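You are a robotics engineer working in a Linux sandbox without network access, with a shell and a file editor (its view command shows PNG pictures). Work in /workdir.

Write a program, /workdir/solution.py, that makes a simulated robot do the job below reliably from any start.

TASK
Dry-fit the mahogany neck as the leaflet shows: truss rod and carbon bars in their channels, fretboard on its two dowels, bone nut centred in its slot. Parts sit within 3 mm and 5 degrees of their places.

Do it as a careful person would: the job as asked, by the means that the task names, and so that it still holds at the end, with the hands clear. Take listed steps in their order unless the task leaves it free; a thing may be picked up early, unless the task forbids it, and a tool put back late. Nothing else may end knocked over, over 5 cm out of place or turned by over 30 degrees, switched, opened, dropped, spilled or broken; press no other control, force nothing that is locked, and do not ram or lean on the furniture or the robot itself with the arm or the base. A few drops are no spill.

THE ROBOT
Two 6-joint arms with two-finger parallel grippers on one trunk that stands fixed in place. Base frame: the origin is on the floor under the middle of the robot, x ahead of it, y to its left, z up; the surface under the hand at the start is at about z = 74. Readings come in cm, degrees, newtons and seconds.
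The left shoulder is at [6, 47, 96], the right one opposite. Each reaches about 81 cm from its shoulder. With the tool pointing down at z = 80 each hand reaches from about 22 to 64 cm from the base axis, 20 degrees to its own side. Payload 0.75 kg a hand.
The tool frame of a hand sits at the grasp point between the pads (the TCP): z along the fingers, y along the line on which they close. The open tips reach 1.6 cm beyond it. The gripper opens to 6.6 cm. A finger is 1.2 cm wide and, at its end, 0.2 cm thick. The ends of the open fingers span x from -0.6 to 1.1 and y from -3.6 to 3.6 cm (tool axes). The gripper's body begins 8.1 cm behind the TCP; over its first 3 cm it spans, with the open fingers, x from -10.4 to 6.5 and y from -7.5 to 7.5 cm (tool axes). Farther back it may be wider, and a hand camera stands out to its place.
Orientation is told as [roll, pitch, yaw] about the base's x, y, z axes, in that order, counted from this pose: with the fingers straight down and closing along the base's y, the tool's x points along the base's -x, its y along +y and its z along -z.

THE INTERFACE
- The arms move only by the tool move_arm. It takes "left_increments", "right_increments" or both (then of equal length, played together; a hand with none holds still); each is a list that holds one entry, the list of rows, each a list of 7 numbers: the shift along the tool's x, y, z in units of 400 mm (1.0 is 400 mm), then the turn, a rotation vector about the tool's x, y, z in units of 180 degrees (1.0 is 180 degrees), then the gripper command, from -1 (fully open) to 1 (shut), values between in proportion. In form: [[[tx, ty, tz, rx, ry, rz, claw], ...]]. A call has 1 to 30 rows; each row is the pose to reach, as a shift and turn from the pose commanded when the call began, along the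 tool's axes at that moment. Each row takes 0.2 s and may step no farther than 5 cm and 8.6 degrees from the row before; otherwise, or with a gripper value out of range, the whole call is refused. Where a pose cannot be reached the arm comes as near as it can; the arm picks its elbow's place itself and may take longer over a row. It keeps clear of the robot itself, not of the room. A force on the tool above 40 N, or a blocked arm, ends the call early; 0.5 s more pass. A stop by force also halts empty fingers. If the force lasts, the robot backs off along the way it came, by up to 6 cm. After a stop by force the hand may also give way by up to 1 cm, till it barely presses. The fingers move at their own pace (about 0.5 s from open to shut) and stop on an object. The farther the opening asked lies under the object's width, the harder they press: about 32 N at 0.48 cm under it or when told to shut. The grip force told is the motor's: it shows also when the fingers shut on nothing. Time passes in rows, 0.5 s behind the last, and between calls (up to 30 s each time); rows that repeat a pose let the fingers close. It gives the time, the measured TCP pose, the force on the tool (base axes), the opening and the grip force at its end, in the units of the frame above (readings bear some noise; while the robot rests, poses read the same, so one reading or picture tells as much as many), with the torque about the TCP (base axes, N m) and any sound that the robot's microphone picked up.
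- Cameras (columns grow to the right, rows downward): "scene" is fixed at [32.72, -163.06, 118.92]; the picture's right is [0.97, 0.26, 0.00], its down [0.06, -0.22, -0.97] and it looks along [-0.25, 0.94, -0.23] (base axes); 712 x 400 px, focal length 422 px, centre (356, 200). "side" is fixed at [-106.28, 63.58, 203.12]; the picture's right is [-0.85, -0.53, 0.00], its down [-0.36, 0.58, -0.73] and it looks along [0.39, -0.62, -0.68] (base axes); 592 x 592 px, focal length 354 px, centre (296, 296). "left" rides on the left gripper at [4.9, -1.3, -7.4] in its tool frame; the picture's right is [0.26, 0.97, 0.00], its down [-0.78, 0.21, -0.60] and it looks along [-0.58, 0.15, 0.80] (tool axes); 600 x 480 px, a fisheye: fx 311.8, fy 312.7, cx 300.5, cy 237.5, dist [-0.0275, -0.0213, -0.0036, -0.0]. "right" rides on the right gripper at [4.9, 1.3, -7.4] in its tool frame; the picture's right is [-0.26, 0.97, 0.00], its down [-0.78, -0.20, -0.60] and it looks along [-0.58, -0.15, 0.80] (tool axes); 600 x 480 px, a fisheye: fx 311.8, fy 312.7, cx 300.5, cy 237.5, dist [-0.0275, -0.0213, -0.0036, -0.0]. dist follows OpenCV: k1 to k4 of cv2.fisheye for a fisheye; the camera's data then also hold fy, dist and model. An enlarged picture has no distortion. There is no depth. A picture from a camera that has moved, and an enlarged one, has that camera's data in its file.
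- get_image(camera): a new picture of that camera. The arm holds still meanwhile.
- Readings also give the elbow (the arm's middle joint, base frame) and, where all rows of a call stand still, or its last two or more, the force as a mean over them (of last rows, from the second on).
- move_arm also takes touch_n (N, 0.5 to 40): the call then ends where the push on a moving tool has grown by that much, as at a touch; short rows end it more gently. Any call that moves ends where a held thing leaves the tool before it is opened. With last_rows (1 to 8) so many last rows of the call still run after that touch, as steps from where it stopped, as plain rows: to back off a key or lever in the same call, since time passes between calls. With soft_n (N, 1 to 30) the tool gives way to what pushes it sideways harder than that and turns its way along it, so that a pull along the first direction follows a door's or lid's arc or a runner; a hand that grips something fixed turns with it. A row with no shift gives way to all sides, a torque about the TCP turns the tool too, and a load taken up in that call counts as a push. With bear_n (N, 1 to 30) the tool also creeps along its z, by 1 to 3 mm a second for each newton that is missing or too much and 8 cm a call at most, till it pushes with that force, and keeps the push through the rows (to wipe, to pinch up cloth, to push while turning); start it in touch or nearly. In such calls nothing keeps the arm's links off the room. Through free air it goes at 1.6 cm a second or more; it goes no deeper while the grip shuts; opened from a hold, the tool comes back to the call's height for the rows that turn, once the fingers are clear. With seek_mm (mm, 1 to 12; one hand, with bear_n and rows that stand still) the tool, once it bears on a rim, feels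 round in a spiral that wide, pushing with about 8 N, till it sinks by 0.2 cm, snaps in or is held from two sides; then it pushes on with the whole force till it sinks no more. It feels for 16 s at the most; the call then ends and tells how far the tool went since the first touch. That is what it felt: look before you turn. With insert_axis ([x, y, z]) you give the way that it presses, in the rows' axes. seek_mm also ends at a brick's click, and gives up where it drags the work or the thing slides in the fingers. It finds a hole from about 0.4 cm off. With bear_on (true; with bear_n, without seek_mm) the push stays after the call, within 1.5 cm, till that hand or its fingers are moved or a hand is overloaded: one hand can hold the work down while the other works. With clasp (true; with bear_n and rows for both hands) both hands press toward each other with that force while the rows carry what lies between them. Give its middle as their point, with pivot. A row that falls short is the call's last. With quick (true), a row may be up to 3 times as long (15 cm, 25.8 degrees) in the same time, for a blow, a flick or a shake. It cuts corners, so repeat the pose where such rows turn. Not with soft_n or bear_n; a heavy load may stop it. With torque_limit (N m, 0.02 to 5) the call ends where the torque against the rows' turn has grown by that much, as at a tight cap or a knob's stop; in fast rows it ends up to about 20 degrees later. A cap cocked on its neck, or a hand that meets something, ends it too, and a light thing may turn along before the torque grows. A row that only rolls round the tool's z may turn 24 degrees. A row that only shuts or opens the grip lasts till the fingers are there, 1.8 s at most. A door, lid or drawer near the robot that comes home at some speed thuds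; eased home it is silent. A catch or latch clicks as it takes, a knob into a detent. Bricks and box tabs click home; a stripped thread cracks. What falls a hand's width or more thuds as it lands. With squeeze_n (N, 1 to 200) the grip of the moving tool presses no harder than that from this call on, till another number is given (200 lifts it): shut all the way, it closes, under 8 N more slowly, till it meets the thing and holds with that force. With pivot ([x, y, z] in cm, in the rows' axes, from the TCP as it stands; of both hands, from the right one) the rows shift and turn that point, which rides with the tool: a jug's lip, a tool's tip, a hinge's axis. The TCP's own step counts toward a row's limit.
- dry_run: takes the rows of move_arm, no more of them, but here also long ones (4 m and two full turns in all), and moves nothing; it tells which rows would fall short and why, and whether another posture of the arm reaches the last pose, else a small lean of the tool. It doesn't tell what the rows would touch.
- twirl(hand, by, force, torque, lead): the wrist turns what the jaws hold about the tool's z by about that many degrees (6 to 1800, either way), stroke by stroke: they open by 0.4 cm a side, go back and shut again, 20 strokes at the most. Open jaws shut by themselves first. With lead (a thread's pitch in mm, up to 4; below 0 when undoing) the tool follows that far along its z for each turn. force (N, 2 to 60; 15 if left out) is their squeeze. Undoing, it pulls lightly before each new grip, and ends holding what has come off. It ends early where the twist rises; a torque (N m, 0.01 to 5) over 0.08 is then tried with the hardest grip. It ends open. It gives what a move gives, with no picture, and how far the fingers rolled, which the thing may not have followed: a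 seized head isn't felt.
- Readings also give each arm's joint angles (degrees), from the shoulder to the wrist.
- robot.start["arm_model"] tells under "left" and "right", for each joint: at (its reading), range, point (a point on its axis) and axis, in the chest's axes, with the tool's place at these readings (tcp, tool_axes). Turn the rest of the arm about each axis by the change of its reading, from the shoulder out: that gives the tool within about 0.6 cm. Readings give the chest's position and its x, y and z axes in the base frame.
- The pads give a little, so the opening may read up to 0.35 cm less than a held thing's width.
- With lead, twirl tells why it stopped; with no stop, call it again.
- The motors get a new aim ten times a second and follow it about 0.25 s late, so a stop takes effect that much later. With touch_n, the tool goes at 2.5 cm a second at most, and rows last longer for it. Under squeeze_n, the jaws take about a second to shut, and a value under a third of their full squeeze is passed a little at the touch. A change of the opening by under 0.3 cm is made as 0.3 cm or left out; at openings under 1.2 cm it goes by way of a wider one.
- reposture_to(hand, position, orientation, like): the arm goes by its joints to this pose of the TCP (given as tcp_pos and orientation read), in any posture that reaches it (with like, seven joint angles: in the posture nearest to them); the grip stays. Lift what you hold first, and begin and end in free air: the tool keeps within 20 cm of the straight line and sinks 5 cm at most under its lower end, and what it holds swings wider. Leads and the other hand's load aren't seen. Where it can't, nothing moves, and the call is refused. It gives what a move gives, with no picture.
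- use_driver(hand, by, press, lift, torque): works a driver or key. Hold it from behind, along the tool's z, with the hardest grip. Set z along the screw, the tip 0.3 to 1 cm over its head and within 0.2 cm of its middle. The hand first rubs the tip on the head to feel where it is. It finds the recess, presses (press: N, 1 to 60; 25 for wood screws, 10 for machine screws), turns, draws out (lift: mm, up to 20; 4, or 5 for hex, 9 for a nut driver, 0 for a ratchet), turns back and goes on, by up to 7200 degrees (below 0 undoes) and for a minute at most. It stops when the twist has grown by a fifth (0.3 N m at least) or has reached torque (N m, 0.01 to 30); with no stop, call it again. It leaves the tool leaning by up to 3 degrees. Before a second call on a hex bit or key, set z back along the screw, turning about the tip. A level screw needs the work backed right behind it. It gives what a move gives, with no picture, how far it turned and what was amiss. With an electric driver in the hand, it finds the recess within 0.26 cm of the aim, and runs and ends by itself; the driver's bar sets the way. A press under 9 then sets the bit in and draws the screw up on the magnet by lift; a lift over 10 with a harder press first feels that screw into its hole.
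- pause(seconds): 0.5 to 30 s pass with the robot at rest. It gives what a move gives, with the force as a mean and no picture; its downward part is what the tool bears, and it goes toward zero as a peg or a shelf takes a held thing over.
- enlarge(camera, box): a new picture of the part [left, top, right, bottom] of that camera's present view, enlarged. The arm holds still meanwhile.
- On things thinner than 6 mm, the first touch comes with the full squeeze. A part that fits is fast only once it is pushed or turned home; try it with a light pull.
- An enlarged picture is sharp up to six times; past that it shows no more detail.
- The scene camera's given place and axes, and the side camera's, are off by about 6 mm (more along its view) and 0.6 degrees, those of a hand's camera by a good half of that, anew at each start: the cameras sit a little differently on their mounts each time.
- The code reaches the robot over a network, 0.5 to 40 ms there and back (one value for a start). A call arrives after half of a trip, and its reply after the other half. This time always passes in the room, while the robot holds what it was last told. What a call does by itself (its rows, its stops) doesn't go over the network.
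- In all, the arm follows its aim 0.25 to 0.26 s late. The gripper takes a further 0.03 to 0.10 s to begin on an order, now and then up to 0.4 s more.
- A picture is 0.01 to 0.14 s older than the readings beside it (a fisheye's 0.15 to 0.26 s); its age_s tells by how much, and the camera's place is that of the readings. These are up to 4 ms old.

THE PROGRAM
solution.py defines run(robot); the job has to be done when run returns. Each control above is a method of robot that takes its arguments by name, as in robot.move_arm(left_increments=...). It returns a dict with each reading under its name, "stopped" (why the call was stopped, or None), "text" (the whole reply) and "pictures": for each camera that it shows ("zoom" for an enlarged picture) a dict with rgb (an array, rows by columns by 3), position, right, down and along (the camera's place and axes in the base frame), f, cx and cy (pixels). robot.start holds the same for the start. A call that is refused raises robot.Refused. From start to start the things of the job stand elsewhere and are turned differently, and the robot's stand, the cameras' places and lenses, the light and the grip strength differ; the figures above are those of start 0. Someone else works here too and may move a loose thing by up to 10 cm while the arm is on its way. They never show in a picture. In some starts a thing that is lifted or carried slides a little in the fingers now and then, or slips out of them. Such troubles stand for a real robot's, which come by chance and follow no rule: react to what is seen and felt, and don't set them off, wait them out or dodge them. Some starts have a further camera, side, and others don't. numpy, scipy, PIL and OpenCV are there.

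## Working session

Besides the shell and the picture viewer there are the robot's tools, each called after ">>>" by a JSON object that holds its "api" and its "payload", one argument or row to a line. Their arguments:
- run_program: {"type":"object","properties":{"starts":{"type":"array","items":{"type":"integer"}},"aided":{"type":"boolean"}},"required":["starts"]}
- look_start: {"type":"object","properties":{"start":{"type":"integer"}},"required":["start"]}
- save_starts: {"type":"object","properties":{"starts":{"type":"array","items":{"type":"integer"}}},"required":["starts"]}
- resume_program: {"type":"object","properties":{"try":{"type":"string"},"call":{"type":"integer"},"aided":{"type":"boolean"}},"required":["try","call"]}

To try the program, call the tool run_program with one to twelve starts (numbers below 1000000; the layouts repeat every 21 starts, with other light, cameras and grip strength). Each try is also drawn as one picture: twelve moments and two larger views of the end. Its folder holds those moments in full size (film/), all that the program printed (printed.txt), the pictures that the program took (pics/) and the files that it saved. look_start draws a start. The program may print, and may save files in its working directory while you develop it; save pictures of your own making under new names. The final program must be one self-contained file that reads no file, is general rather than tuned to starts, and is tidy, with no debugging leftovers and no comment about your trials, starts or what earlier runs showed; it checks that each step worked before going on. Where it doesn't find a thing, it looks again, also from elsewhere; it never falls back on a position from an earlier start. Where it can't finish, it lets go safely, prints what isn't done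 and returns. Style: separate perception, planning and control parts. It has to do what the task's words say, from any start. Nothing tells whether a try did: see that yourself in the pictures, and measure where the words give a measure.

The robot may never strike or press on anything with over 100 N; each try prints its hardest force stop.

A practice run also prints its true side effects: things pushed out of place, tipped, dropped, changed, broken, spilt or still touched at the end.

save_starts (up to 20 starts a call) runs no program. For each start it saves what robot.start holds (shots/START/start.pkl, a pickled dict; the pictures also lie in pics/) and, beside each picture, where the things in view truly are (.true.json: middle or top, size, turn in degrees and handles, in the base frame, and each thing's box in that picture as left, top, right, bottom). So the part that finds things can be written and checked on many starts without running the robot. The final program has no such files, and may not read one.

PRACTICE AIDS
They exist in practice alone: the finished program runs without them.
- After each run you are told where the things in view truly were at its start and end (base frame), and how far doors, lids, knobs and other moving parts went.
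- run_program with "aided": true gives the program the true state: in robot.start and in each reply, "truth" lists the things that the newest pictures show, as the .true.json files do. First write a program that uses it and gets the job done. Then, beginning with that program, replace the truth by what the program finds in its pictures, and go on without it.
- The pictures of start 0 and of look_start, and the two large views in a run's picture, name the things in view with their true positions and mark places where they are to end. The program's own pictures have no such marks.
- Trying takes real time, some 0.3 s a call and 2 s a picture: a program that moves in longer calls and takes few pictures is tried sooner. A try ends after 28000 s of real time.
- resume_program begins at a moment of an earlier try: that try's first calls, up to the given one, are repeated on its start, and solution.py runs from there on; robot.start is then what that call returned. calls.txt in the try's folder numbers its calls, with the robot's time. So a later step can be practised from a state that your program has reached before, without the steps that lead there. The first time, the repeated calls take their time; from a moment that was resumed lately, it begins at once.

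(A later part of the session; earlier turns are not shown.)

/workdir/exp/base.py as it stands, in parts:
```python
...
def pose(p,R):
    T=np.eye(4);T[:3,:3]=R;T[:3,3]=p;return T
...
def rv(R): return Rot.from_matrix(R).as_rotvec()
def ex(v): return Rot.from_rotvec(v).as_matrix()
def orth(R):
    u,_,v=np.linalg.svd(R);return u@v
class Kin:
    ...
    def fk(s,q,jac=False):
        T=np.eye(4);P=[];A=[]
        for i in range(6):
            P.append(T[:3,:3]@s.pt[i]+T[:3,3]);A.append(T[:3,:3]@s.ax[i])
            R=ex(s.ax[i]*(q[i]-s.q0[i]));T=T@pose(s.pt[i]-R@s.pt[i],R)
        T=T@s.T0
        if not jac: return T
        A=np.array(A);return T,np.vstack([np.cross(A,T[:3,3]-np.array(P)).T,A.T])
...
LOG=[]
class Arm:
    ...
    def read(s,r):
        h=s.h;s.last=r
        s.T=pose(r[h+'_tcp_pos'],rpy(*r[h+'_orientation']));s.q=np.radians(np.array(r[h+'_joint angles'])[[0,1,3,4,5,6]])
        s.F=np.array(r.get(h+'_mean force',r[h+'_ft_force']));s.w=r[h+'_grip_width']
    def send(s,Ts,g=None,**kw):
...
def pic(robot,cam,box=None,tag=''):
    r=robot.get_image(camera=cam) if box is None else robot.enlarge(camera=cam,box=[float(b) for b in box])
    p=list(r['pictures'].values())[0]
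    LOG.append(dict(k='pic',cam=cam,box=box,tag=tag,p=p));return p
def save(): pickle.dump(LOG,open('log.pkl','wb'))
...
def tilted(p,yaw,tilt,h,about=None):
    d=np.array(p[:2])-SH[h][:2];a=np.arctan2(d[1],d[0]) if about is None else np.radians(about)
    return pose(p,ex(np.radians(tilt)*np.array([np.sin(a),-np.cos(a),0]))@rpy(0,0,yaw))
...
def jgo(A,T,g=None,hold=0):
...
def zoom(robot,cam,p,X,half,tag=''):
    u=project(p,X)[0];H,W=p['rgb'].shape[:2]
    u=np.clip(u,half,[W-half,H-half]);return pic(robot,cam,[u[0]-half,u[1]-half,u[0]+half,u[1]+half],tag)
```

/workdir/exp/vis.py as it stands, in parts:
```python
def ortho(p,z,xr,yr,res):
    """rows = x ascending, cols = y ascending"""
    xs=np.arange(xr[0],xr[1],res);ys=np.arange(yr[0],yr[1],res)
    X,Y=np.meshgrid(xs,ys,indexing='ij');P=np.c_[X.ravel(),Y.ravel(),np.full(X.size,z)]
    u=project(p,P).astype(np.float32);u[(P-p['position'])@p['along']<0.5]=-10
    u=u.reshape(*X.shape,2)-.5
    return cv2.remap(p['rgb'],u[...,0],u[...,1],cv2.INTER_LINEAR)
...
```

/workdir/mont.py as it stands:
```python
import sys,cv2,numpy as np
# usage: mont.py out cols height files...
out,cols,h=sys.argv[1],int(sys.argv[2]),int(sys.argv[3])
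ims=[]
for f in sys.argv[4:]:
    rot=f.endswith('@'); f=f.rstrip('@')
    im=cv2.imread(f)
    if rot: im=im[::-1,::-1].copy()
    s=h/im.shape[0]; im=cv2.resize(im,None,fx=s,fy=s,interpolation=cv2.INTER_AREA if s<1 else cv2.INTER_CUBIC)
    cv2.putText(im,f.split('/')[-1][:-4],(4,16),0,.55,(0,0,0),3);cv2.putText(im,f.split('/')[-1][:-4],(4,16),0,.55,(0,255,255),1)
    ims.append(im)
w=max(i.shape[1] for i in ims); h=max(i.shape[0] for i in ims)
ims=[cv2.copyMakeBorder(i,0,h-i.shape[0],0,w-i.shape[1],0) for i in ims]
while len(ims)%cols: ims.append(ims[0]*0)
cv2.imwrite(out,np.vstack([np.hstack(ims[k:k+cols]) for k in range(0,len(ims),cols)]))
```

View /workdir/v/a.jpg

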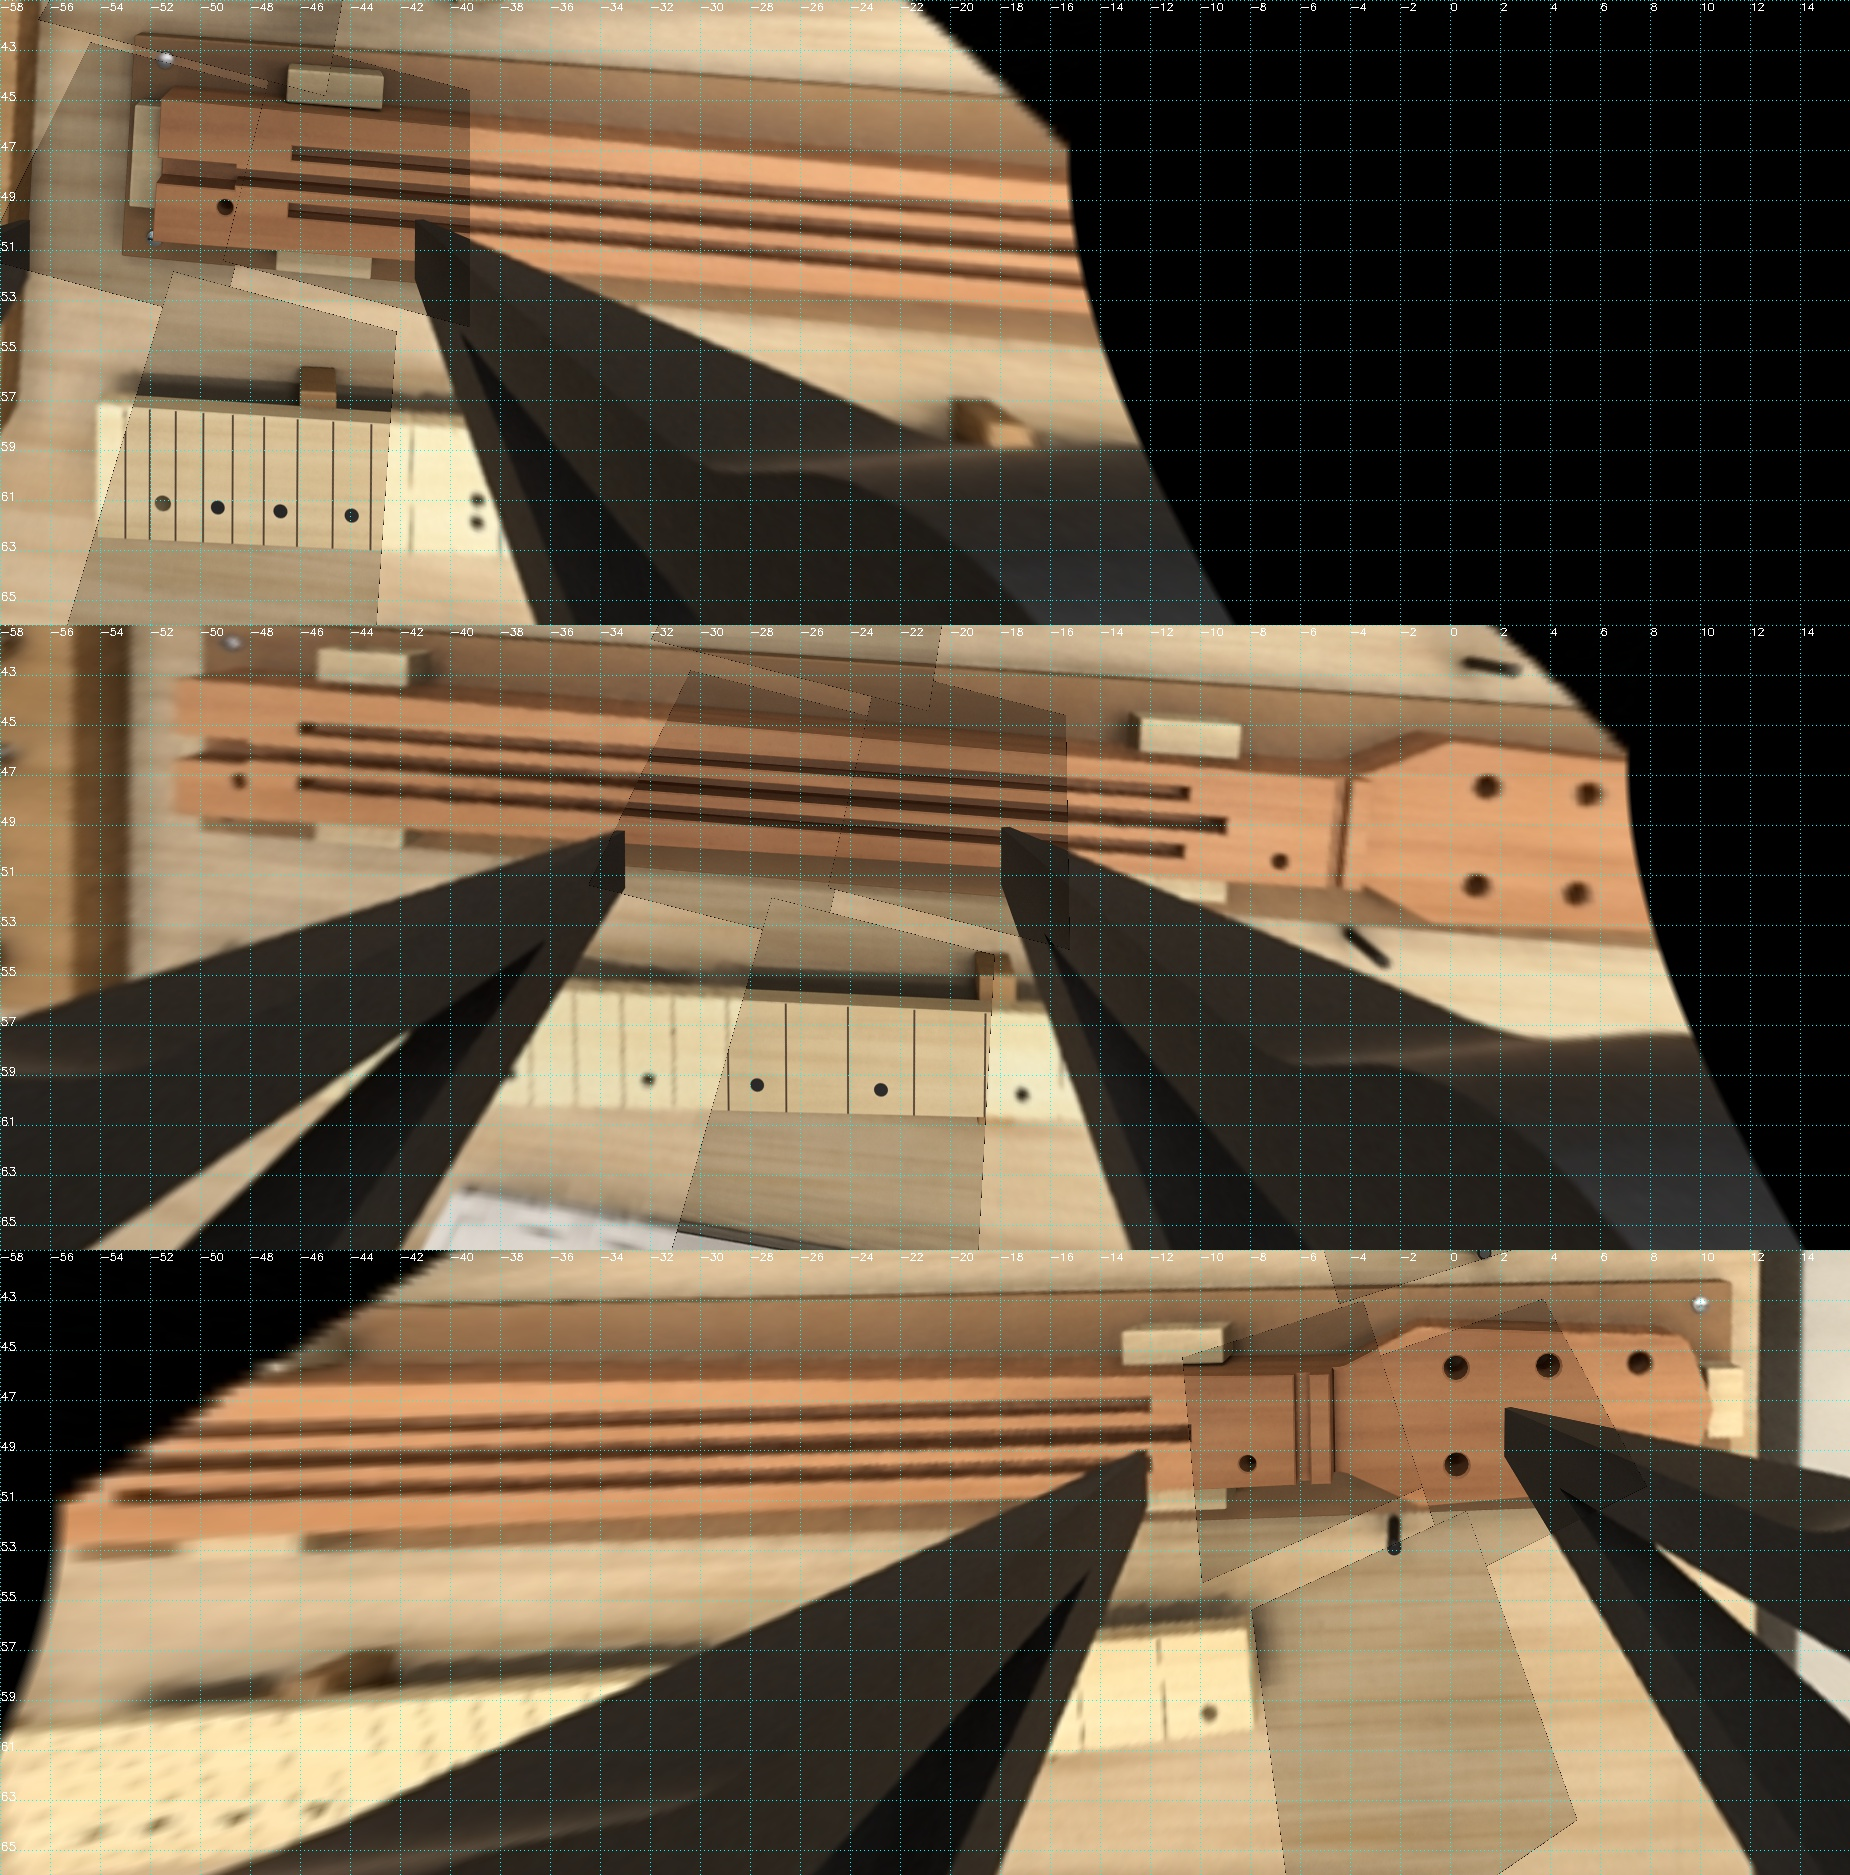

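```bash
cd /workdir; cat > exp/geo.py <<'E'
# offline edge model. frame: neck centre, z above the table
G0=dict(top=3.1,heel=-32.05,hw0=2.85,hw1=2.15,slot0=14.95,slot1=15.55,end=16.4,pk=-28.95,pkw=.5,cw=.35,cend=10.8,
 su=1.15,sw=.29,s0=-26.8,s1=9.3,du=1.25,d0=-29.3,d1=13.0,dr=.33,hz=2.3,tu=2.0,t0=21.5,t1=25.3,t2=29.1,tr=.5,
 jw=4.9,j0=-33.6,j1=33.6,jz=.9,bz=2.0,ba0=-26.9,ba1=-22.9,bau=4.0,bai=2.85,bb0=8.0,bb1=12.0,bbu=3.6,bbi=2.35,
 hb=-33.35,hbw=2.2,eb=33.4,ebi=32.15,ebw=1.5,hA=19.9,hAw=3.7,hB=30.3,hBw=3.4,hC=17.2,hCw=2.2,be0=-26.,be1=34.5,su2=3.8,sv0=-32.4,sv1=32.4)
def edges(g,step=.4):
    """samples: point, tangent, side (unit vector in the bright face, pointing to the bright side), name"""
    out=[]
    def seg(a,b,bright,name,trim=.15,st=step):
        a=np.array(a,float);b=np.array(b,float);l=np.linalg.norm(b-a)
        n=NS.setdefault((name,len(out)),max(2,int(l/st)))
        t=np.linspace(min(trim,l*.3),l-min(trim,l*.3),n)[:,None]/l
        out.append((a+(b-a)*t,np.tile((b-a)/l,(n,1)),np.tile(np.array(bright,float),(n,1)),name))
    def circ(c,r,name,sign=1,n=14):
        a=np.arange(n)*2*np.pi/n;d=np.c_[np.cos(a),np.sin(a),0*a]
        out.append((np.array(c)+r*d,np.c_[-d[:,1],d[:,0],0*a],d*sign,name))
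    z=g['top'];zc=z-.03
    for s in(-1,1):
        seg([s*g['hw0'],g['heel'],zc],[s*g['hw1'],g['slot0'],zc],[-s,0,0],'side')
        seg([s*g['pkw'],g['heel'],zc],[s*g['pkw'],g['pk'],zc],[s,0,0],'pocket')
        seg([s*g['cw'],g['pk'],zc],[s*g['cw'],g['cend'],zc],[s,0,0],'cchan')
        for k in(-1,1): seg([s*g['su']+k*g['sw'],g['s0'],zc],[s*g['su']+k*g['sw'],g['s1'],zc],[k,0,0],'schan')
        seg([s*g['su']-g['sw'],g['s0'],zc],[s*g['su']+g['sw'],g['s0'],zc],[0,-1,0],'send',st=.12)
        seg([s*g['su']-g['sw'],g['s1'],zc],[s*g['su']+g['sw'],g['s1'],zc],[0,1,0],'send',st=.12)
        seg([s*g['pkw'],g['heel'],zc],[s*g['hw0'],g['heel'],zc],[0,0,0],'heel')
        for t in('t0','t1','t2'):circ([s*g['tu'],g[t],g['hz']],g['tr'],'tuner')
        seg([s*g['jw'],g['j0'],g['jz']],[s*g['jw'],g['j1'],g['jz']],[s,0,0],'jigtop')
        seg([s*g['jw'],g['j0'],0],[s*g['jw'],g['j1'],0],[s,0,0],'jigfoot')
        for b in('ba','bb'):
            o,i,a0,a1=g[b+'u'],g[b+'i'],g[b+'0'],g[b+'1']
            seg([s*o,a0,g['bz']],[s*o,a1,g['bz']],[-s,0,0],'block',.3)
            seg([s*i,a0,g['bz']],[s*i,a1,g['bz']],[s,0,0],'blockin',.3)
            seg([s*o,a0,g['bz']],[s*i,a0,g['bz']],[0,1,0],'block',.25,.2)
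            seg([s*o,a1,g['bz']],[s*i,a1,g['bz']],[0,-1,0],'block',.25,.2)
        seg([s*g['hbw'],g['hb'],g['bz']],[s*g['hbw'],g['heel']-.1,g['bz']],[-s,0,0],'block',.25,.2)
        seg([s*g['ebw'],g['eb'],g['bz']],[s*g['ebw'],g['ebi'],g['bz']],[-s,0,0],'block',.25,.2)
        seg([s*g['hAw'],g['hA'],g['hz']],[s*g['hBw'],g['hB'],g['hz']],[-s,0,0],'head',1)
        seg([s*g['hAw'],g['hA'],g['hz']],[s*g['hCw'],g['hC'],g['hz']],[-s,0,0],'head',.6)
    seg([-g['hbw'],g['hb'],g['bz']],[g['hbw'],g['hb'],g['bz']],[0,1,0],'block',.3)
    seg([-g['ebw'],g['eb'],g['bz']],[g['ebw'],g['eb'],g['bz']],[0,-1,0],'block',.3)
    seg([-g['cw'],g['cend'],zc],[g['cw'],g['cend'],zc],[0,1,0],'cend',st=.12)
    for k,s in(('j0',-1),('j1',1)):
        seg([-g['jw'],g[k],g['jz']],[g['jw'],g[k],g['jz']],[0,s,0],'jigtop')
        seg([-g['jw'],g[k],0],[g['jw'],g[k],0],[0,s,0],'jigfoot')
    seg([-2,g['slot0'],zc],[2,g['slot0'],zc],[0,-1,0],'slot');seg([-2,g['slot1'],zc],[2,g['slot1'],zc],[0,1,0],'slot')
    seg([-2,g['end'],zc],[2,g['end'],zc],[0,-1,0],'end')
    for d in('d0','d1'):circ([g['du'],g[d],zc],g['dr'],'dhole')
    seg([g['be0'],-40,0],[g['be0'],32,0],[1,0,0],'bench',st=1.5)
    seg([g['be0'],g['be1'],0],[25,g['be1'],0],[0,-1,0],'bench',st=1.5)
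    return [np.vstack([o[k] for o in out]) for k in range(3)]+[np.concatenate([[o[3]]*len(o[0]) for o in out])]
NS={}
def hidden(C,X,g):
    """self occlusion: neck body and head as prisms"""
    hid=np.zeros(len(X),bool)
    for z in np.linspace(.95,g['top']-.08,8):
        t=(z-X[:,2])/(C[2]-X[:,2]);P=X+t[:,None]*(C-X)
        w=np.interp(P[:,1],[g['heel'],g['slot0'],g['hC'],g['hA'],g['hB'],32.05],[g['hw0'],g['hw1'],g['hCw'],g['hAw'],g['hBw'],1])
        zt=np.where(P[:,1]<g['end'],g['top'],g['hz'])
        hid|=(z>X[:,2]+.1)&(abs(P[:,0])<w+.15)&(abs(P[:,1])<32.2)&(z<zt)
    return hid
class Cam:
    def __init__(s,p):
        s.p=p;s.T=pose(p['position'],orth(np.array([p['right'],p['down'],p['along']]).T));s.fish=p.get('model')=='fisheye'
        rgb=p['rgb'].astype(np.float32);s.H,s.W=rgb.shape[:2];s.f=p['f']
        s.L=np.sqrt(rgb@np.float32([.3,.5,.2]))
        dark=(cv2.GaussianBlur(rgb,(0,0),1.5).max(2)<75).astype(np.uint8)
        k=cv2.getStructuringElement(cv2.MORPH_ELLIPSE,(21,21) if s.fish else (61,61))
        big=cv2.morphologyEx(dark,cv2.MORPH_OPEN,k);s.bad=cv2.dilate(cv2.dilate(big,k)&dark|big,np.ones((9,9),np.uint8))
    def proj(s,X,T=None):
        T=s.T if T is None else T;p=s.p;d=(X-T[:3,3])@T[:3,:3]
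        if s.fish:
            r=np.hypot(d[:,0],d[:,1])+1e-12;t=np.arctan2(r,d[:,2]);k=p['dist'];tt=np.minimum(t,1.35);td=t*(1+k[0]*tt**2+k[1]*tt**4+k[2]*tt**6)
            return np.c_[p['cx']+p['f']*td*d[:,0]/r,p['cy']+p['fy']*td*d[:,1]/r]-FO
        z=np.maximum(d[:,2],1e-3);return np.c_[p['cx']+p['f']*d[:,0]/z,p['cy']+p['f']*d[:,1]/z]-.5
    def sample(s,im,u,mode=cv2.INTER_LINEAR):
        u=u.astype(np.float32);sh=u.shape[:-1];u=u.reshape(len(u),-1,2)
        return cv2.remap(im,u[...,0],u[...,1],mode,borderMode=cv2.BORDER_REPLICATE).reshape(*sh,*im.shape[2:])
FO=np.array([.5,.5])
def visible(c,E,g,T):
    X,Tn,B,N=E;C=T[:3,3];u=c.proj(X,T)
    ok=(u[:,0]>4)&(u[:,0]<c.W-5)&(u[:,1]>4)&(u[:,1]<c.H-5)&~hidden(C,X,g)
    face=((C-X)*B).sum(1)>0
    ok&=~((N=='jigtop')&face)&~((N=='jigfoot')&~face)&~((N=='side')&face)&~((N=='head')&face)
    ok&=np.linalg.norm(X-C,axis=1)<60
    ok[ok]&=c.sample(c.bad,u[ok],cv2.INTER_NEAREST)==0 if ok.any() else True
    return ok
def measure(c,E,ok,T,rng):
    X,Tn,B,N=[e[ok] for e in E];u=c.proj(X,T);t=c.proj(X+.01*Tn,T)-u;t/=np.linalg.norm(t,axis=1)[:,None]
    n=np.c_[-t[:,1],t[:,0]];b=((c.proj(X+.01*B,T)-u)*n).sum(1);n*=np.where(b<0,-1,1)[:,None]
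    o=np.arange(-rng-2,rng+2.01,.5);a=np.array([-1.5,0,1.5])
    pr=c.sample(c.L,u[:,None,None]+o[None,:,None,None]*n[:,None,None]+a[None,None,:,None]*t[:,None,None]).mean(2)
    d=gaussian_filter1d(pr,1.6,axis=1,order=1)*2
    free=np.abs(B).sum(1)==0;d[free]=abs(d[free])
    sc=d*np.exp(-.5*(o/(rng*.8))**2);sc[:,:4]=-1;sc[:,-4:]=-1
    pk=np.zeros_like(d,bool);pk[:,1:-1]=(d[:,1:-1]>d[:,:-2])&(d[:,1:-1]>=d[:,2:]);sc[~pk]=-1
    k=sc.argmax(1).clip(1,len(o)-2);i=np.arange(len(k));y0,y1,y2=d[i,k-1],d[i,k],d[i,k+1]
    off=o[k]+.5*np.clip(.5*(y0-y2)/np.minimum(y0-2*y1+y2,-1e-9),-1,1)
    good=(sc[i,k]>0)&(y1>.12)
    return np.flatnonzero(ok)[good],(u+off[:,None]*n)[good],n[good],y1[good]
def move(T,x,c):
    R=ex(x[3:]);return pose(c+R@(T[:3,3]-c)+x[:3],R@T[:3,:3])
def fit(cams,E,g,T,T0,ranges,sig=(1.5,.08)):
    for rng in ranges:
        M=[]
        for c in cams:
            ok=visible(c,E,g,T);r=rng*c.f/312
            M.append(measure(c,E,ok,T,max(r,2.5)) if ok.sum()>3 else None)
        def res(T): return np.concatenate([((c.proj(E[0][m[0]],T)-m[1])*m[2]).sum(1)*(312/c.f)**.7 for c,m in zip(cams,M) if m])
        if not any(M):return T,0,9
        for it in range(4):
            r=res(T);J=np.array([(res(move(T,e*1e-4,T[:3,3]))-r)/1e-4 for e in np.eye(6)]).T
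            s=max(rng*.35*.7**it,.3);w=1/(1+(r/s)**2)/s**2*.1
            P=np.repeat(1/np.array(sig)**2,3);e0=np.r_[T[:3,3]-T0[:3,3],rv(T[:3,:3]@T0[:3,:3].T)]
            T=move(T,-np.linalg.solve(J.T@(J*w[:,None])+np.diag(P),J.T@(w*r)+P*e0),T[:3,3])
    r=res(T);nv=sum(visible(c,E,g,T).sum() for c in cams)
    return T,(abs(r)<1).sum()/nv,np.median(abs(r))
def coarse(c,E,g,T,yaws,rolls,shift=4,res=.15):
    best=(-1,T);xr=np.arange(-8-shift,8+shift,res);yr=np.arange(-38-shift,38+shift,res);m=int(shift/res)
    P=np.stack([*np.meshgrid(xr,yr,indexing='ij'),np.full((len(xr),len(yr)),g['top'])],-1)
    ok=visible(c,E,g,T)|True;ok&=~hidden(T[:3,3],E[0],g)&(E[3]!='bench');C=T[:3,3]
    face=((C-E[0])*E[2]).sum(1)>0;N=E[3];ok&=~((N=='jigtop')&face)&~((N=='jigfoot')&~face)&~((N=='side')&face)
    X=E[0][ok];Q=C+(X-C)*((g['top']-C[2])/(X[:,2]-C[2]))[:,None]
    ij=np.round((Q[:,:2]-[xr[m],yr[m]])/res).astype(int);sh=(len(xr)-2*m,len(yr)-2*m);k=(ij>=0).all(1)&(ij<sh).all(1)
    tm=np.zeros((*sh,2),np.float32);np.add.at(tm,(ij[k,0],ij[k,1]),E[2][ok][k,:2]*[1,3])
    for a in yaws:
        for b in rolls:
            T1=move(T,np.r_[0,0,0,np.radians([b,0,a])],C);u=c.proj(P.reshape(-1,3),T1).reshape(*P.shape[:2],2)
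            I=cv2.GaussianBlur(c.sample(c.L,u),(0,0),1.2);v=(c.sample(c.bad,u,cv2.INTER_NEAREST)==0)&(u[...,0]>0)&(u[...,0]<c.W)&(u[...,1]>0)&(u[...,1]<c.H)
            Gd=np.stack(np.gradient(I),-1);Gd=(Gd/(np.linalg.norm(Gd,axis=2,keepdims=True)+.15)*v[...,None]).astype(np.float32)
            S=cv2.matchTemplate(Gd,tm,cv2.TM_CCORR);_,s,_,l=cv2.minMaxLoc(S)
            if s>best[0]:T1[:2,3]-=np.array([l[1]-m,l[0]-m])*res;best=(s,T1)
    return best[1]
def draw(c,E,g,T,scale=1):
    im=cv2.resize(np.ascontiguousarray(c.p['rgb'][...,::-1]),None,fx=scale,fy=scale,interpolation=cv2.INTER_CUBIC)
    for u in c.proj(E[0][visible(c,E,g,T)],T): cv2.circle(im,tuple(np.round(((u+.5)*scale-.5)*16).astype(int)),14,(0,255,0),-1,cv2.LINE_AA,4)
    return im
from scipy.ndimage import gaussian_filter1d
def stations(L):
    S=[];last={}
    for e in L:
        if e['k']=='move':last[e['h']]=e;cur=None
        if e['k']=='pic' and e['cam'] in('left','right') and e['tag']!='grip':
            if e['box'] is None:cur=dict(h=e['cam'],mv=last.get(e['cam']),cams=[]);S.append(cur)
            cur['cams'].append(Cam(e['p']))
    return S
E
cat > /tmp/a.py <<'E'
for f in ('base','vis','geo'):exec(open(f'exp/{f}.py').read())
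L=pickle.load(open('runs/005_start3/log.pkl','rb'));S=stations(L);g=dict(G0);E=edges(g);out=[]
t=time.time()
for i,s in enumerate(S):
    c=s['cams'][0];T0=c.T.copy();T0[:3,3]-=[48,-20.4,74]
    T=coarse(c,E,g,T0,np.arange(-7,7.1,1),[-4,-2,0,2,4],3)
    T,q,m=fit([c],E,g,T,T0,[5,4,3,2,2]);out.append(T)
    print(i,s['h'],'%.2f %.2f'%(q,m),T[:3,3]-T0[:3,3],np.degrees(rv(T[:3,:3]@T0[:3,:3].T)))
    cv2.imwrite(f'v/f{i:02d}.png',draw(c,E,g,T))
print(time.time()-t)
pickle.dump(out,open('/tmp/poses.pkl','wb'))
E
python3 /tmp/a.py | awk 'NR%3==1'; python3 mont.py v/a.jpg 3 480 v/f00.png v/f02.png v/f06.png v/f34.png v/f40.png v/f50.png
```

```text
0 right 0.88 0.15 [-0.433 -0.143 -0.564] [-2.99  -0.985  3.657]
3 right 0.81 0.28 [-0.683  0.374 -0.811] [-1.82  -2.539  2.911]
6 right 0.87 0.30 [-0.615  0.097 -0.422] [-1.274 -2.466  3.623]
9 right 0.95 0.17 [ 0.102  0.692 -0.205] [-3.084 -1.617  3.651]
12 right 0.77 0.15 [-0.228  0.818 -0.381] [-3.833 -0.261  3.38 ]
15 right 0.89 0.38 [ 0.052 -0.397 -0.22 ] [-2.563 -1.305  4.1  ]
18 right 0.83 0.26 [ 0.201  0.233 -0.636] [-1.987 -3.085  3.161]
21 right 0.60 0.23 [-0.094  0.396 -0.384] [-2.775 -2.325  3.142]
24 right 0.92 0.19 [-0.638 -0.121 -0.93 ] [-2.738 -2.462  3.327]
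27 right 0.86 0.29 [-0.023 -0.208 -0.568] [-2.437 -2.28   3.202]
30 right 0.78 0.28 [ 0.182  0.284 -0.56 ] [-1.697 -3.095  3.254]
33 right 0.93 0.25 [ 0.031 -0.358 -0.023] [-1.87  -1.691  4.404]
36 left 0.78 0.17 [ 0.389  0.011 -0.411] [ 2.045 -1.178 -1.19 ]
39 left 0.81 0.22 [-0.21   0.29  -0.678] [ 1.698 -0.892 -2.216]
42 left 0.89 0.24 [-0.342  0.116 -0.66 ] [ 1.647 -1.133 -1.798]
45 left 0.85 0.23 [ 0.347  0.334 -0.299] [ 1.736 -1.653 -1.007]
48 left 0.87 0.20 [ 0.167  0.146 -0.876] [ 1.688 -1.563 -0.768]
51 left 0.88 0.22 [ 0.414  0.126 -0.836] [ 1.462 -1.854 -0.205]
54 left 0.66 0.19 [ 0.227  0.131 -0.496] [ 1.791 -1.29  -1.75 ]
57 left 0.82 0.16 [ 0.279  0.225 -0.512] [ 1.746 -0.904 -0.838]
60 left 0.74 0.20 [-0.011  0.284 -1.032] [ 1.486 -1.16  -1.053]
63 left 0.88 0.21 [-0.072  0.234 -0.662] [ 1.621 -1.662 -1.353]
55.04817247390747
```

View /workdir/v/a.jpg

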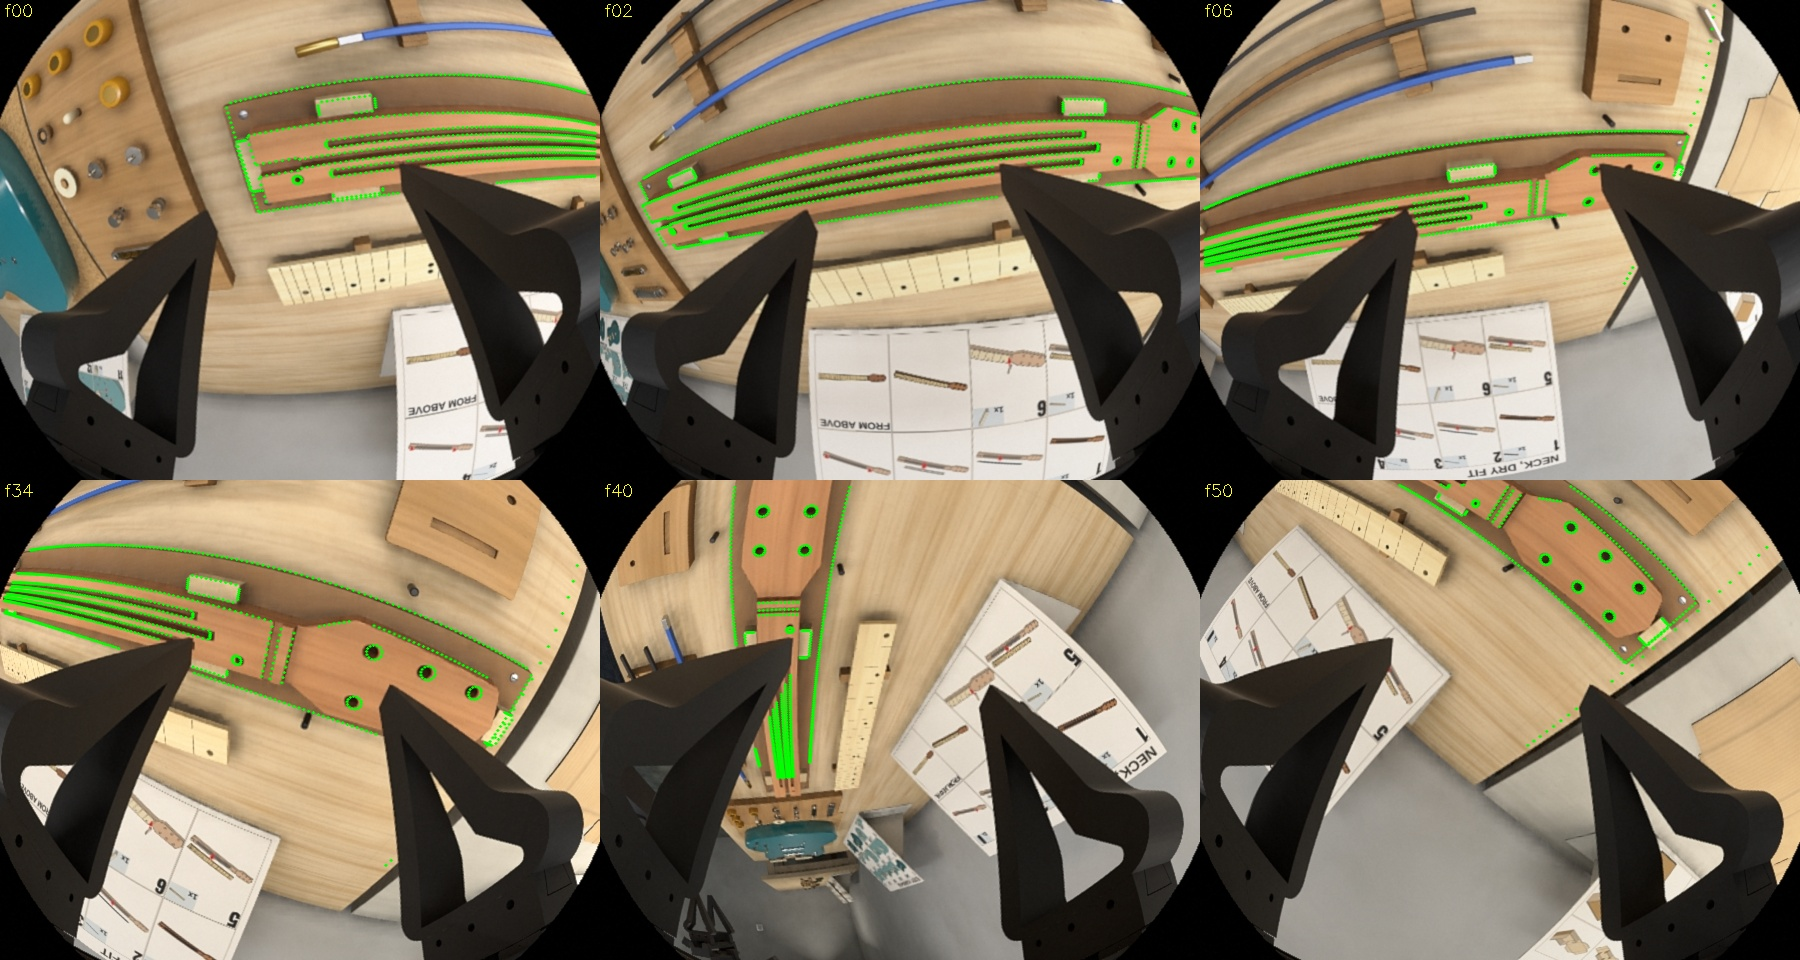

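```bash
cd /workdir; cat > /tmp/a.py <<'E'
for f in ('base','vis','geo'):exec(open(f'exp/{f}.py').read())
L=pickle.load(open('runs/005_start3/log.pkl','rb'));S=stations(L)
D=[]
for s in S:
    f=s['cams'][0]
    for z in s['cams'][1:]:
        v,u=np.mgrid[0:600:4,0:600:4]+1.5
        d=np.stack([(u+.5-z.p['cx'])/z.f,(v+.5-z.p['cy'])/z.f,1+0*u],-1).reshape(-1,3)@z.T[:3,:3].T+f.T[:3,3]
        U=f.proj(d).reshape(150,150,2)
        a=cv2.GaussianBlur(cv2.resize(z.L,(150,150),interpolation=cv2.INTER_AREA),(0,0),1.5)
        def r(x):
            b=cv2.GaussianBlur(f.sample(f.L,U+x[:2],cv2.INTER_CUBIC),(0,0),1.5);return (a-x[2]*b-x[3])[8:-8,8:-8].ravel()
        x=np.array([0,0,1.,0])
        for it in range(6):
            J=np.array([(r(x+e*.25)-r(x-e*.25))/.5 for e in np.eye(4)]).T;x-=np.linalg.lstsq(J,r(x),rcond=None)[0]
        D.append(np.r_[x[:2],U[75,75],z.f/312,np.linalg.norm(z.T[:3,3]-f.T[:3,3])])
print(np.array(D))
E
python3 /tmp/a.py
cat > exp/e3.py <<'E'
def run(robot):
    R=Arm(robot,'right');L=Arm(robot,'left');A={'left':L,'right':R}
    LOG.append(dict(k='start',s={k:v for k,v in robot.start.items() if k!='pictures'}))
    for P,yaw,t in (([33,12,83],0,0),([31,11,79],49,25),([31,15,79],-41,30)):
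        jgo(L,tilted([P[0],P[1],90],yaw,t,'left',yaw));jgo(L,tilted(P,yaw,t,'left',yaw),hold=3);p=pic(robot,'left',tag='nut');zoom(robot,'left',p,[29.3,12.9,74.6],70,'nut');jgo(L,tilted([P[0],P[1],90],yaw,t,'left',yaw))
    jgo(L,tilted([40,2,88],0,20,'left',0),hold=3);p=pic(robot,'left',tag='nut');zoom(robot,'left',p,[41.4,2.2,75],40,'nut');zoom(robot,'left',p,[35.2,-6.5,75.7],50,'nut')
    jgo(L,tilted([30,40,100],0,0,'left'))
    jgo(R,tilted([61,-52,84],90,35,'right',90),hold=3);p=pic(robot,'right',tag='nut');zoom(robot,'right',p,[61,-44,75],90,'nut')
    jgo(R,tilted([40,-50,84],90,35,'right',90),hold=3);p=pic(robot,'right',tag='nut');zoom(robot,'right',p,[39,-44,75.5],70,'nut');zoom(robot,'right',p,[48,-50,77],70,'nut')
    jgo(R,tilted([45,-28,90],0,10,'right',0))
    # repeatability
    T=tilted([50,-25,84],90,10,'right',90);jgo(R,T);q0=R.qc.copy()
    for amp,n,hold in ((2,2,1),(2,5,1),(2,10,1),(1.2,4,0),(2,1,3)):
        for rep in range(6):
            d=np.radians(amp)*np.array([.7,1.3,.7,1,1,1]);qq=q0+np.radians(.1*rep)
            R.send([R.kin.fk(qq-d)]*3+[R.kin.fk(qq-d*(1-k/n)) for k in range(1,n+1)]+[R.kin.fk(qq)]*hold)
            a=R.T[:3,3]-R.cmd[:3,3];b=np.degrees(R.q-R.qc);R.send([R.cmd]*5)
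            print(amp,n,hold,a,b,R.T[:3,3]-R.cmd[:3,3])
    save()
E
cat exp/base.py exp/e3.py > solution.py
```

```text
[[ -0.144  -0.037 252.506 169.813   4.93    0.   ]
 [ -0.077  -0.021 367.745 142.648   4.55    0.01 ]
 [ -0.161  -0.244 340.182 271.958   5.143   0.01 ]
 [  0.411   0.046 256.41   42.682   3.163   0.01 ]
 [ -0.315  -0.113 258.299 177.522   5.023   0.   ]
 [ -0.058  -0.239 374.065 150.693   4.609   0.   ]
 [ -0.178  -0.378 344.845 279.786   5.094   0.   ]
 [ -0.046   0.22  263.755  42.979   3.205   0.   ]
 [ -0.39   -0.122 259.464 176.02    5.011   0.   ]
 [ -0.031  -0.224 376.041 149.718   4.584   0.   ]
 [ -0.135  -0.28  345.934 279.48    5.094   0.   ]
 [  0.346   0.25  265.904  43.046   3.217   0.   ]
 [ -0.555  -0.043 262.123 174.239   5.011   0.   ]
 [ -0.026   0.099 379.583 147.978   4.54    0.   ]
 [ -0.153  -0.247 348.431 278.766   5.076   0.   ]
 [ -0.239   0.305 269.723  43.227   3.237   0.   ]
 [ -0.374   0.075 269.443 166.594   4.965   0.   ]
 [ -0.086  -0.06  388.466 209.255   4.793   0.   ]
 [  1.05   -0.141 289.187 303.019   5.07    0.   ]
 [  0.05    0.088 397.823  40.35    2.77    0.   ]
 [ -0.339   0.037 262.366 176.036   5.017   0.   ]
 [  0.054   0.02  385.959 221.77    4.858   0.   ]
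 [  0.226   0.004 282.965 315.3     4.947   0.   ]
 [  0.083   0.32  397.861  40.304   2.768   0.   ]]
```

>>> {"api": "run_program", "payload": {
  "starts": [3]
}}

```text
start 3: the program crashed; ended at 54 s after 42 calls; force stops 0; side effects: none; picture: runs/006_start3/film.png
truly, at the start (base frame, cm): blue truss rod middle [37.6, -26.8, 75.8], turned -83.0 degrees; carbon bar middle [29.3, -27.8, 75.7], turned -83.0 degrees; carbon bar middle [33.5, -27.3, 75.7], turned -83.0 degrees; dotted fretboard middle [60.4, -31.2, 75.7], turned -87.0 degrees; black dowel middle [53.9, -1.7, 74.9], turned -90.0 degrees; black dowel middle [41.4, 2.2, 74.9], turned 89.0 degrees; bone top nut middle [29.3, 12.9, 74.6], turned 49.0 degrees; dowel block middle [34.5, 4.0, 75.0], turned -90.0 degrees; rod rest middle [33.5, -27.3, 74.8], turned -83.0 degrees; mahogany neck middle [48.0, -20.4, 76.0], turned -90.0 degrees; brown pickup box lid flap middle [44.5, 26.2, 74.1], turned to 0.0 degrees (shut 90.0, open 0.0); fretboard rest middle [60.4, -31.2, 74.7], turned -87.0 degrees; gold speed knob middle [38.5, -62.3, 76.5], turned 90.0 degrees; gold speed knob middle [32.7, -62.3, 76.5], turned 90.0 degrees; thumbwheel post middle [44.3, -62.5, 76.5], turned 90.0 degrees; brown pickup box right lid wing middle [33.3, 35.7, 74.1], turned to 0.0 degrees (shut 90.0, open 0.0)
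truly, at the end (base frame, cm): blue truss rod middle [37.6, -26.8, 75.8], turned -83.0 degrees; carbon bar middle [29.3, -27.8, 75.7], turned -83.0 degrees; carbon bar middle [33.5, -27.3, 75.7], turned -83.0 degrees; dotted fretboard middle [60.4, -31.2, 75.7], turned -87.0 degrees; black dowel middle [53.9, -1.7, 74.9], turned -90.0 degrees; black dowel middle [41.4, 2.2, 74.9], turned 89.0 degrees; bone top nut middle [29.3, 12.9, 74.6], turned 49.0 degrees; mahogany neck middle [48.0, -20.4, 76.0], turned -90.0 degrees; fretboard rest middle [60.4, -31.2, 74.7], turned -87.0 degrees; rod rest middle [33.5, -27.3, 74.8], turned -83.0 degrees; brown pickup box right lid wing middle [33.3, 35.7, 74.1], turned to 0.0 degrees (shut 90.0, open 0.0); brown pickup box right back ear middle [32.2, 46.4, 74.1], turned to 0.0 degrees (shut 90.0, open 0.0); brown pickup box lid middle [44.5, 36.0, 74.1], turned to 0.0 degrees (shut 90.0, open 0.0); brown pickup box back wall middle [44.5, 46.3, 74.1], turned to -0.0 degrees (shut 90.0, open 0.0); neck leaflet middle [80.9, -21.9, 87.3], turned -94.0 degrees; brown pickup box right side middle [32.2, 57.2, 74.1], turned to 0.0 degrees (shut 90.0, open 0.0)
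truly, parts that move: brown pickup box lid flap turns from 90 (shut) to 0 (open) degrees: 0 at the start, 0 to 0 on the way, 0 at the end; brown pickup box right lid wing turns from 90 (shut) to 0 (open) degrees: 0 at the start, 0 to 0 on the way, 0 at the end; brown pickup box lid turns from 90 (shut) to 0 (open) degrees: 0 at the start, 0 to 0 on the way, 0 at the end; brown pickup box left lid wing turns from 90 (shut) to 0 (open) degrees: 0 at the start, 0 to 0 on the way, 0 at the end; brown pickup box right back ear turns from 90 (shut) to 0 (open) degrees: 0 at the start, 0 to 0 on the way, 0 at the end; brown pickup box back wall turns from 90 (shut) to 0 (open) degrees: -0 at the start, -0 to -0 on the way, -0 at the end; brown pickup box right side turns from 90 (shut) to 0 (open) degrees: 0 at the start, 0 to 0 on the way, 0 at the end
2 2 1 [ 0.45 -0.13  0.48] [-0.326 -0.208 -0.526 -0.008  0.169 -0.551] [ 0.41 -0.13  0.45]
2 2 1 [ 0.415 -0.083  0.501] [-0.226 -0.208 -0.626 -0.208  0.169 -0.151] [ 0.385 -0.083  0.461]
2 2 1 [ 0.38  -0.045  0.521] [-0.126 -0.308 -0.626 -0.108  0.169 -0.151] [ 0.35  -0.035  0.451]
2 2 1 [ 0.465 -0.097  0.52 ] [-0.326 -0.308 -0.626 -0.008  0.169 -0.451] [ 0.435 -0.097  0.49 ]
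2 2 1 [ 0.461 -0.159  0.489] [-0.226 -0.208 -0.626 -0.508  0.169 -0.151] [ 0.421 -0.159  0.449]
2 2 1 [ 0.467 -0.079  0.497] [-0.226 -0.308 -0.526 -0.208 -0.131 -0.251] [ 0.437 -0.079  0.467]
Traceback (most recent call last):
  File "solution.py", line 107, in run
    R.send([R.kin.fk(qq-d)]*3+[R.kin.fk(qq-d*(1-k/n)) for k in range(1,n+1)]+[R.kin.fk(qq)]*hold)
    ~~~~~~^^^^^^^^^^^^^^^^^^^^^^^^^^^^^^^^^^^^^^^^^^^^^^^^^^^^^^^^^^^^^^^^^^^^^^^^^^^^^^^^^^^^^^^
  File "solution.py", line 51, in send
    r=s.r.move_arm(**{s.h+'_increments':[rows]},**kw);s.cmd=Ts[-1].copy();s.read(r);s.qc=s.kin.ik(s.cmd,s.q)
Refused: row 1 steps farther than a row can; nothing moved
```

```bash
cd /workdir; p=runs/006_start3/pics; python3 mont.py v/a.jpg 4 480 $(ls $p/*zoom.png)
```

```text
(no output)
```

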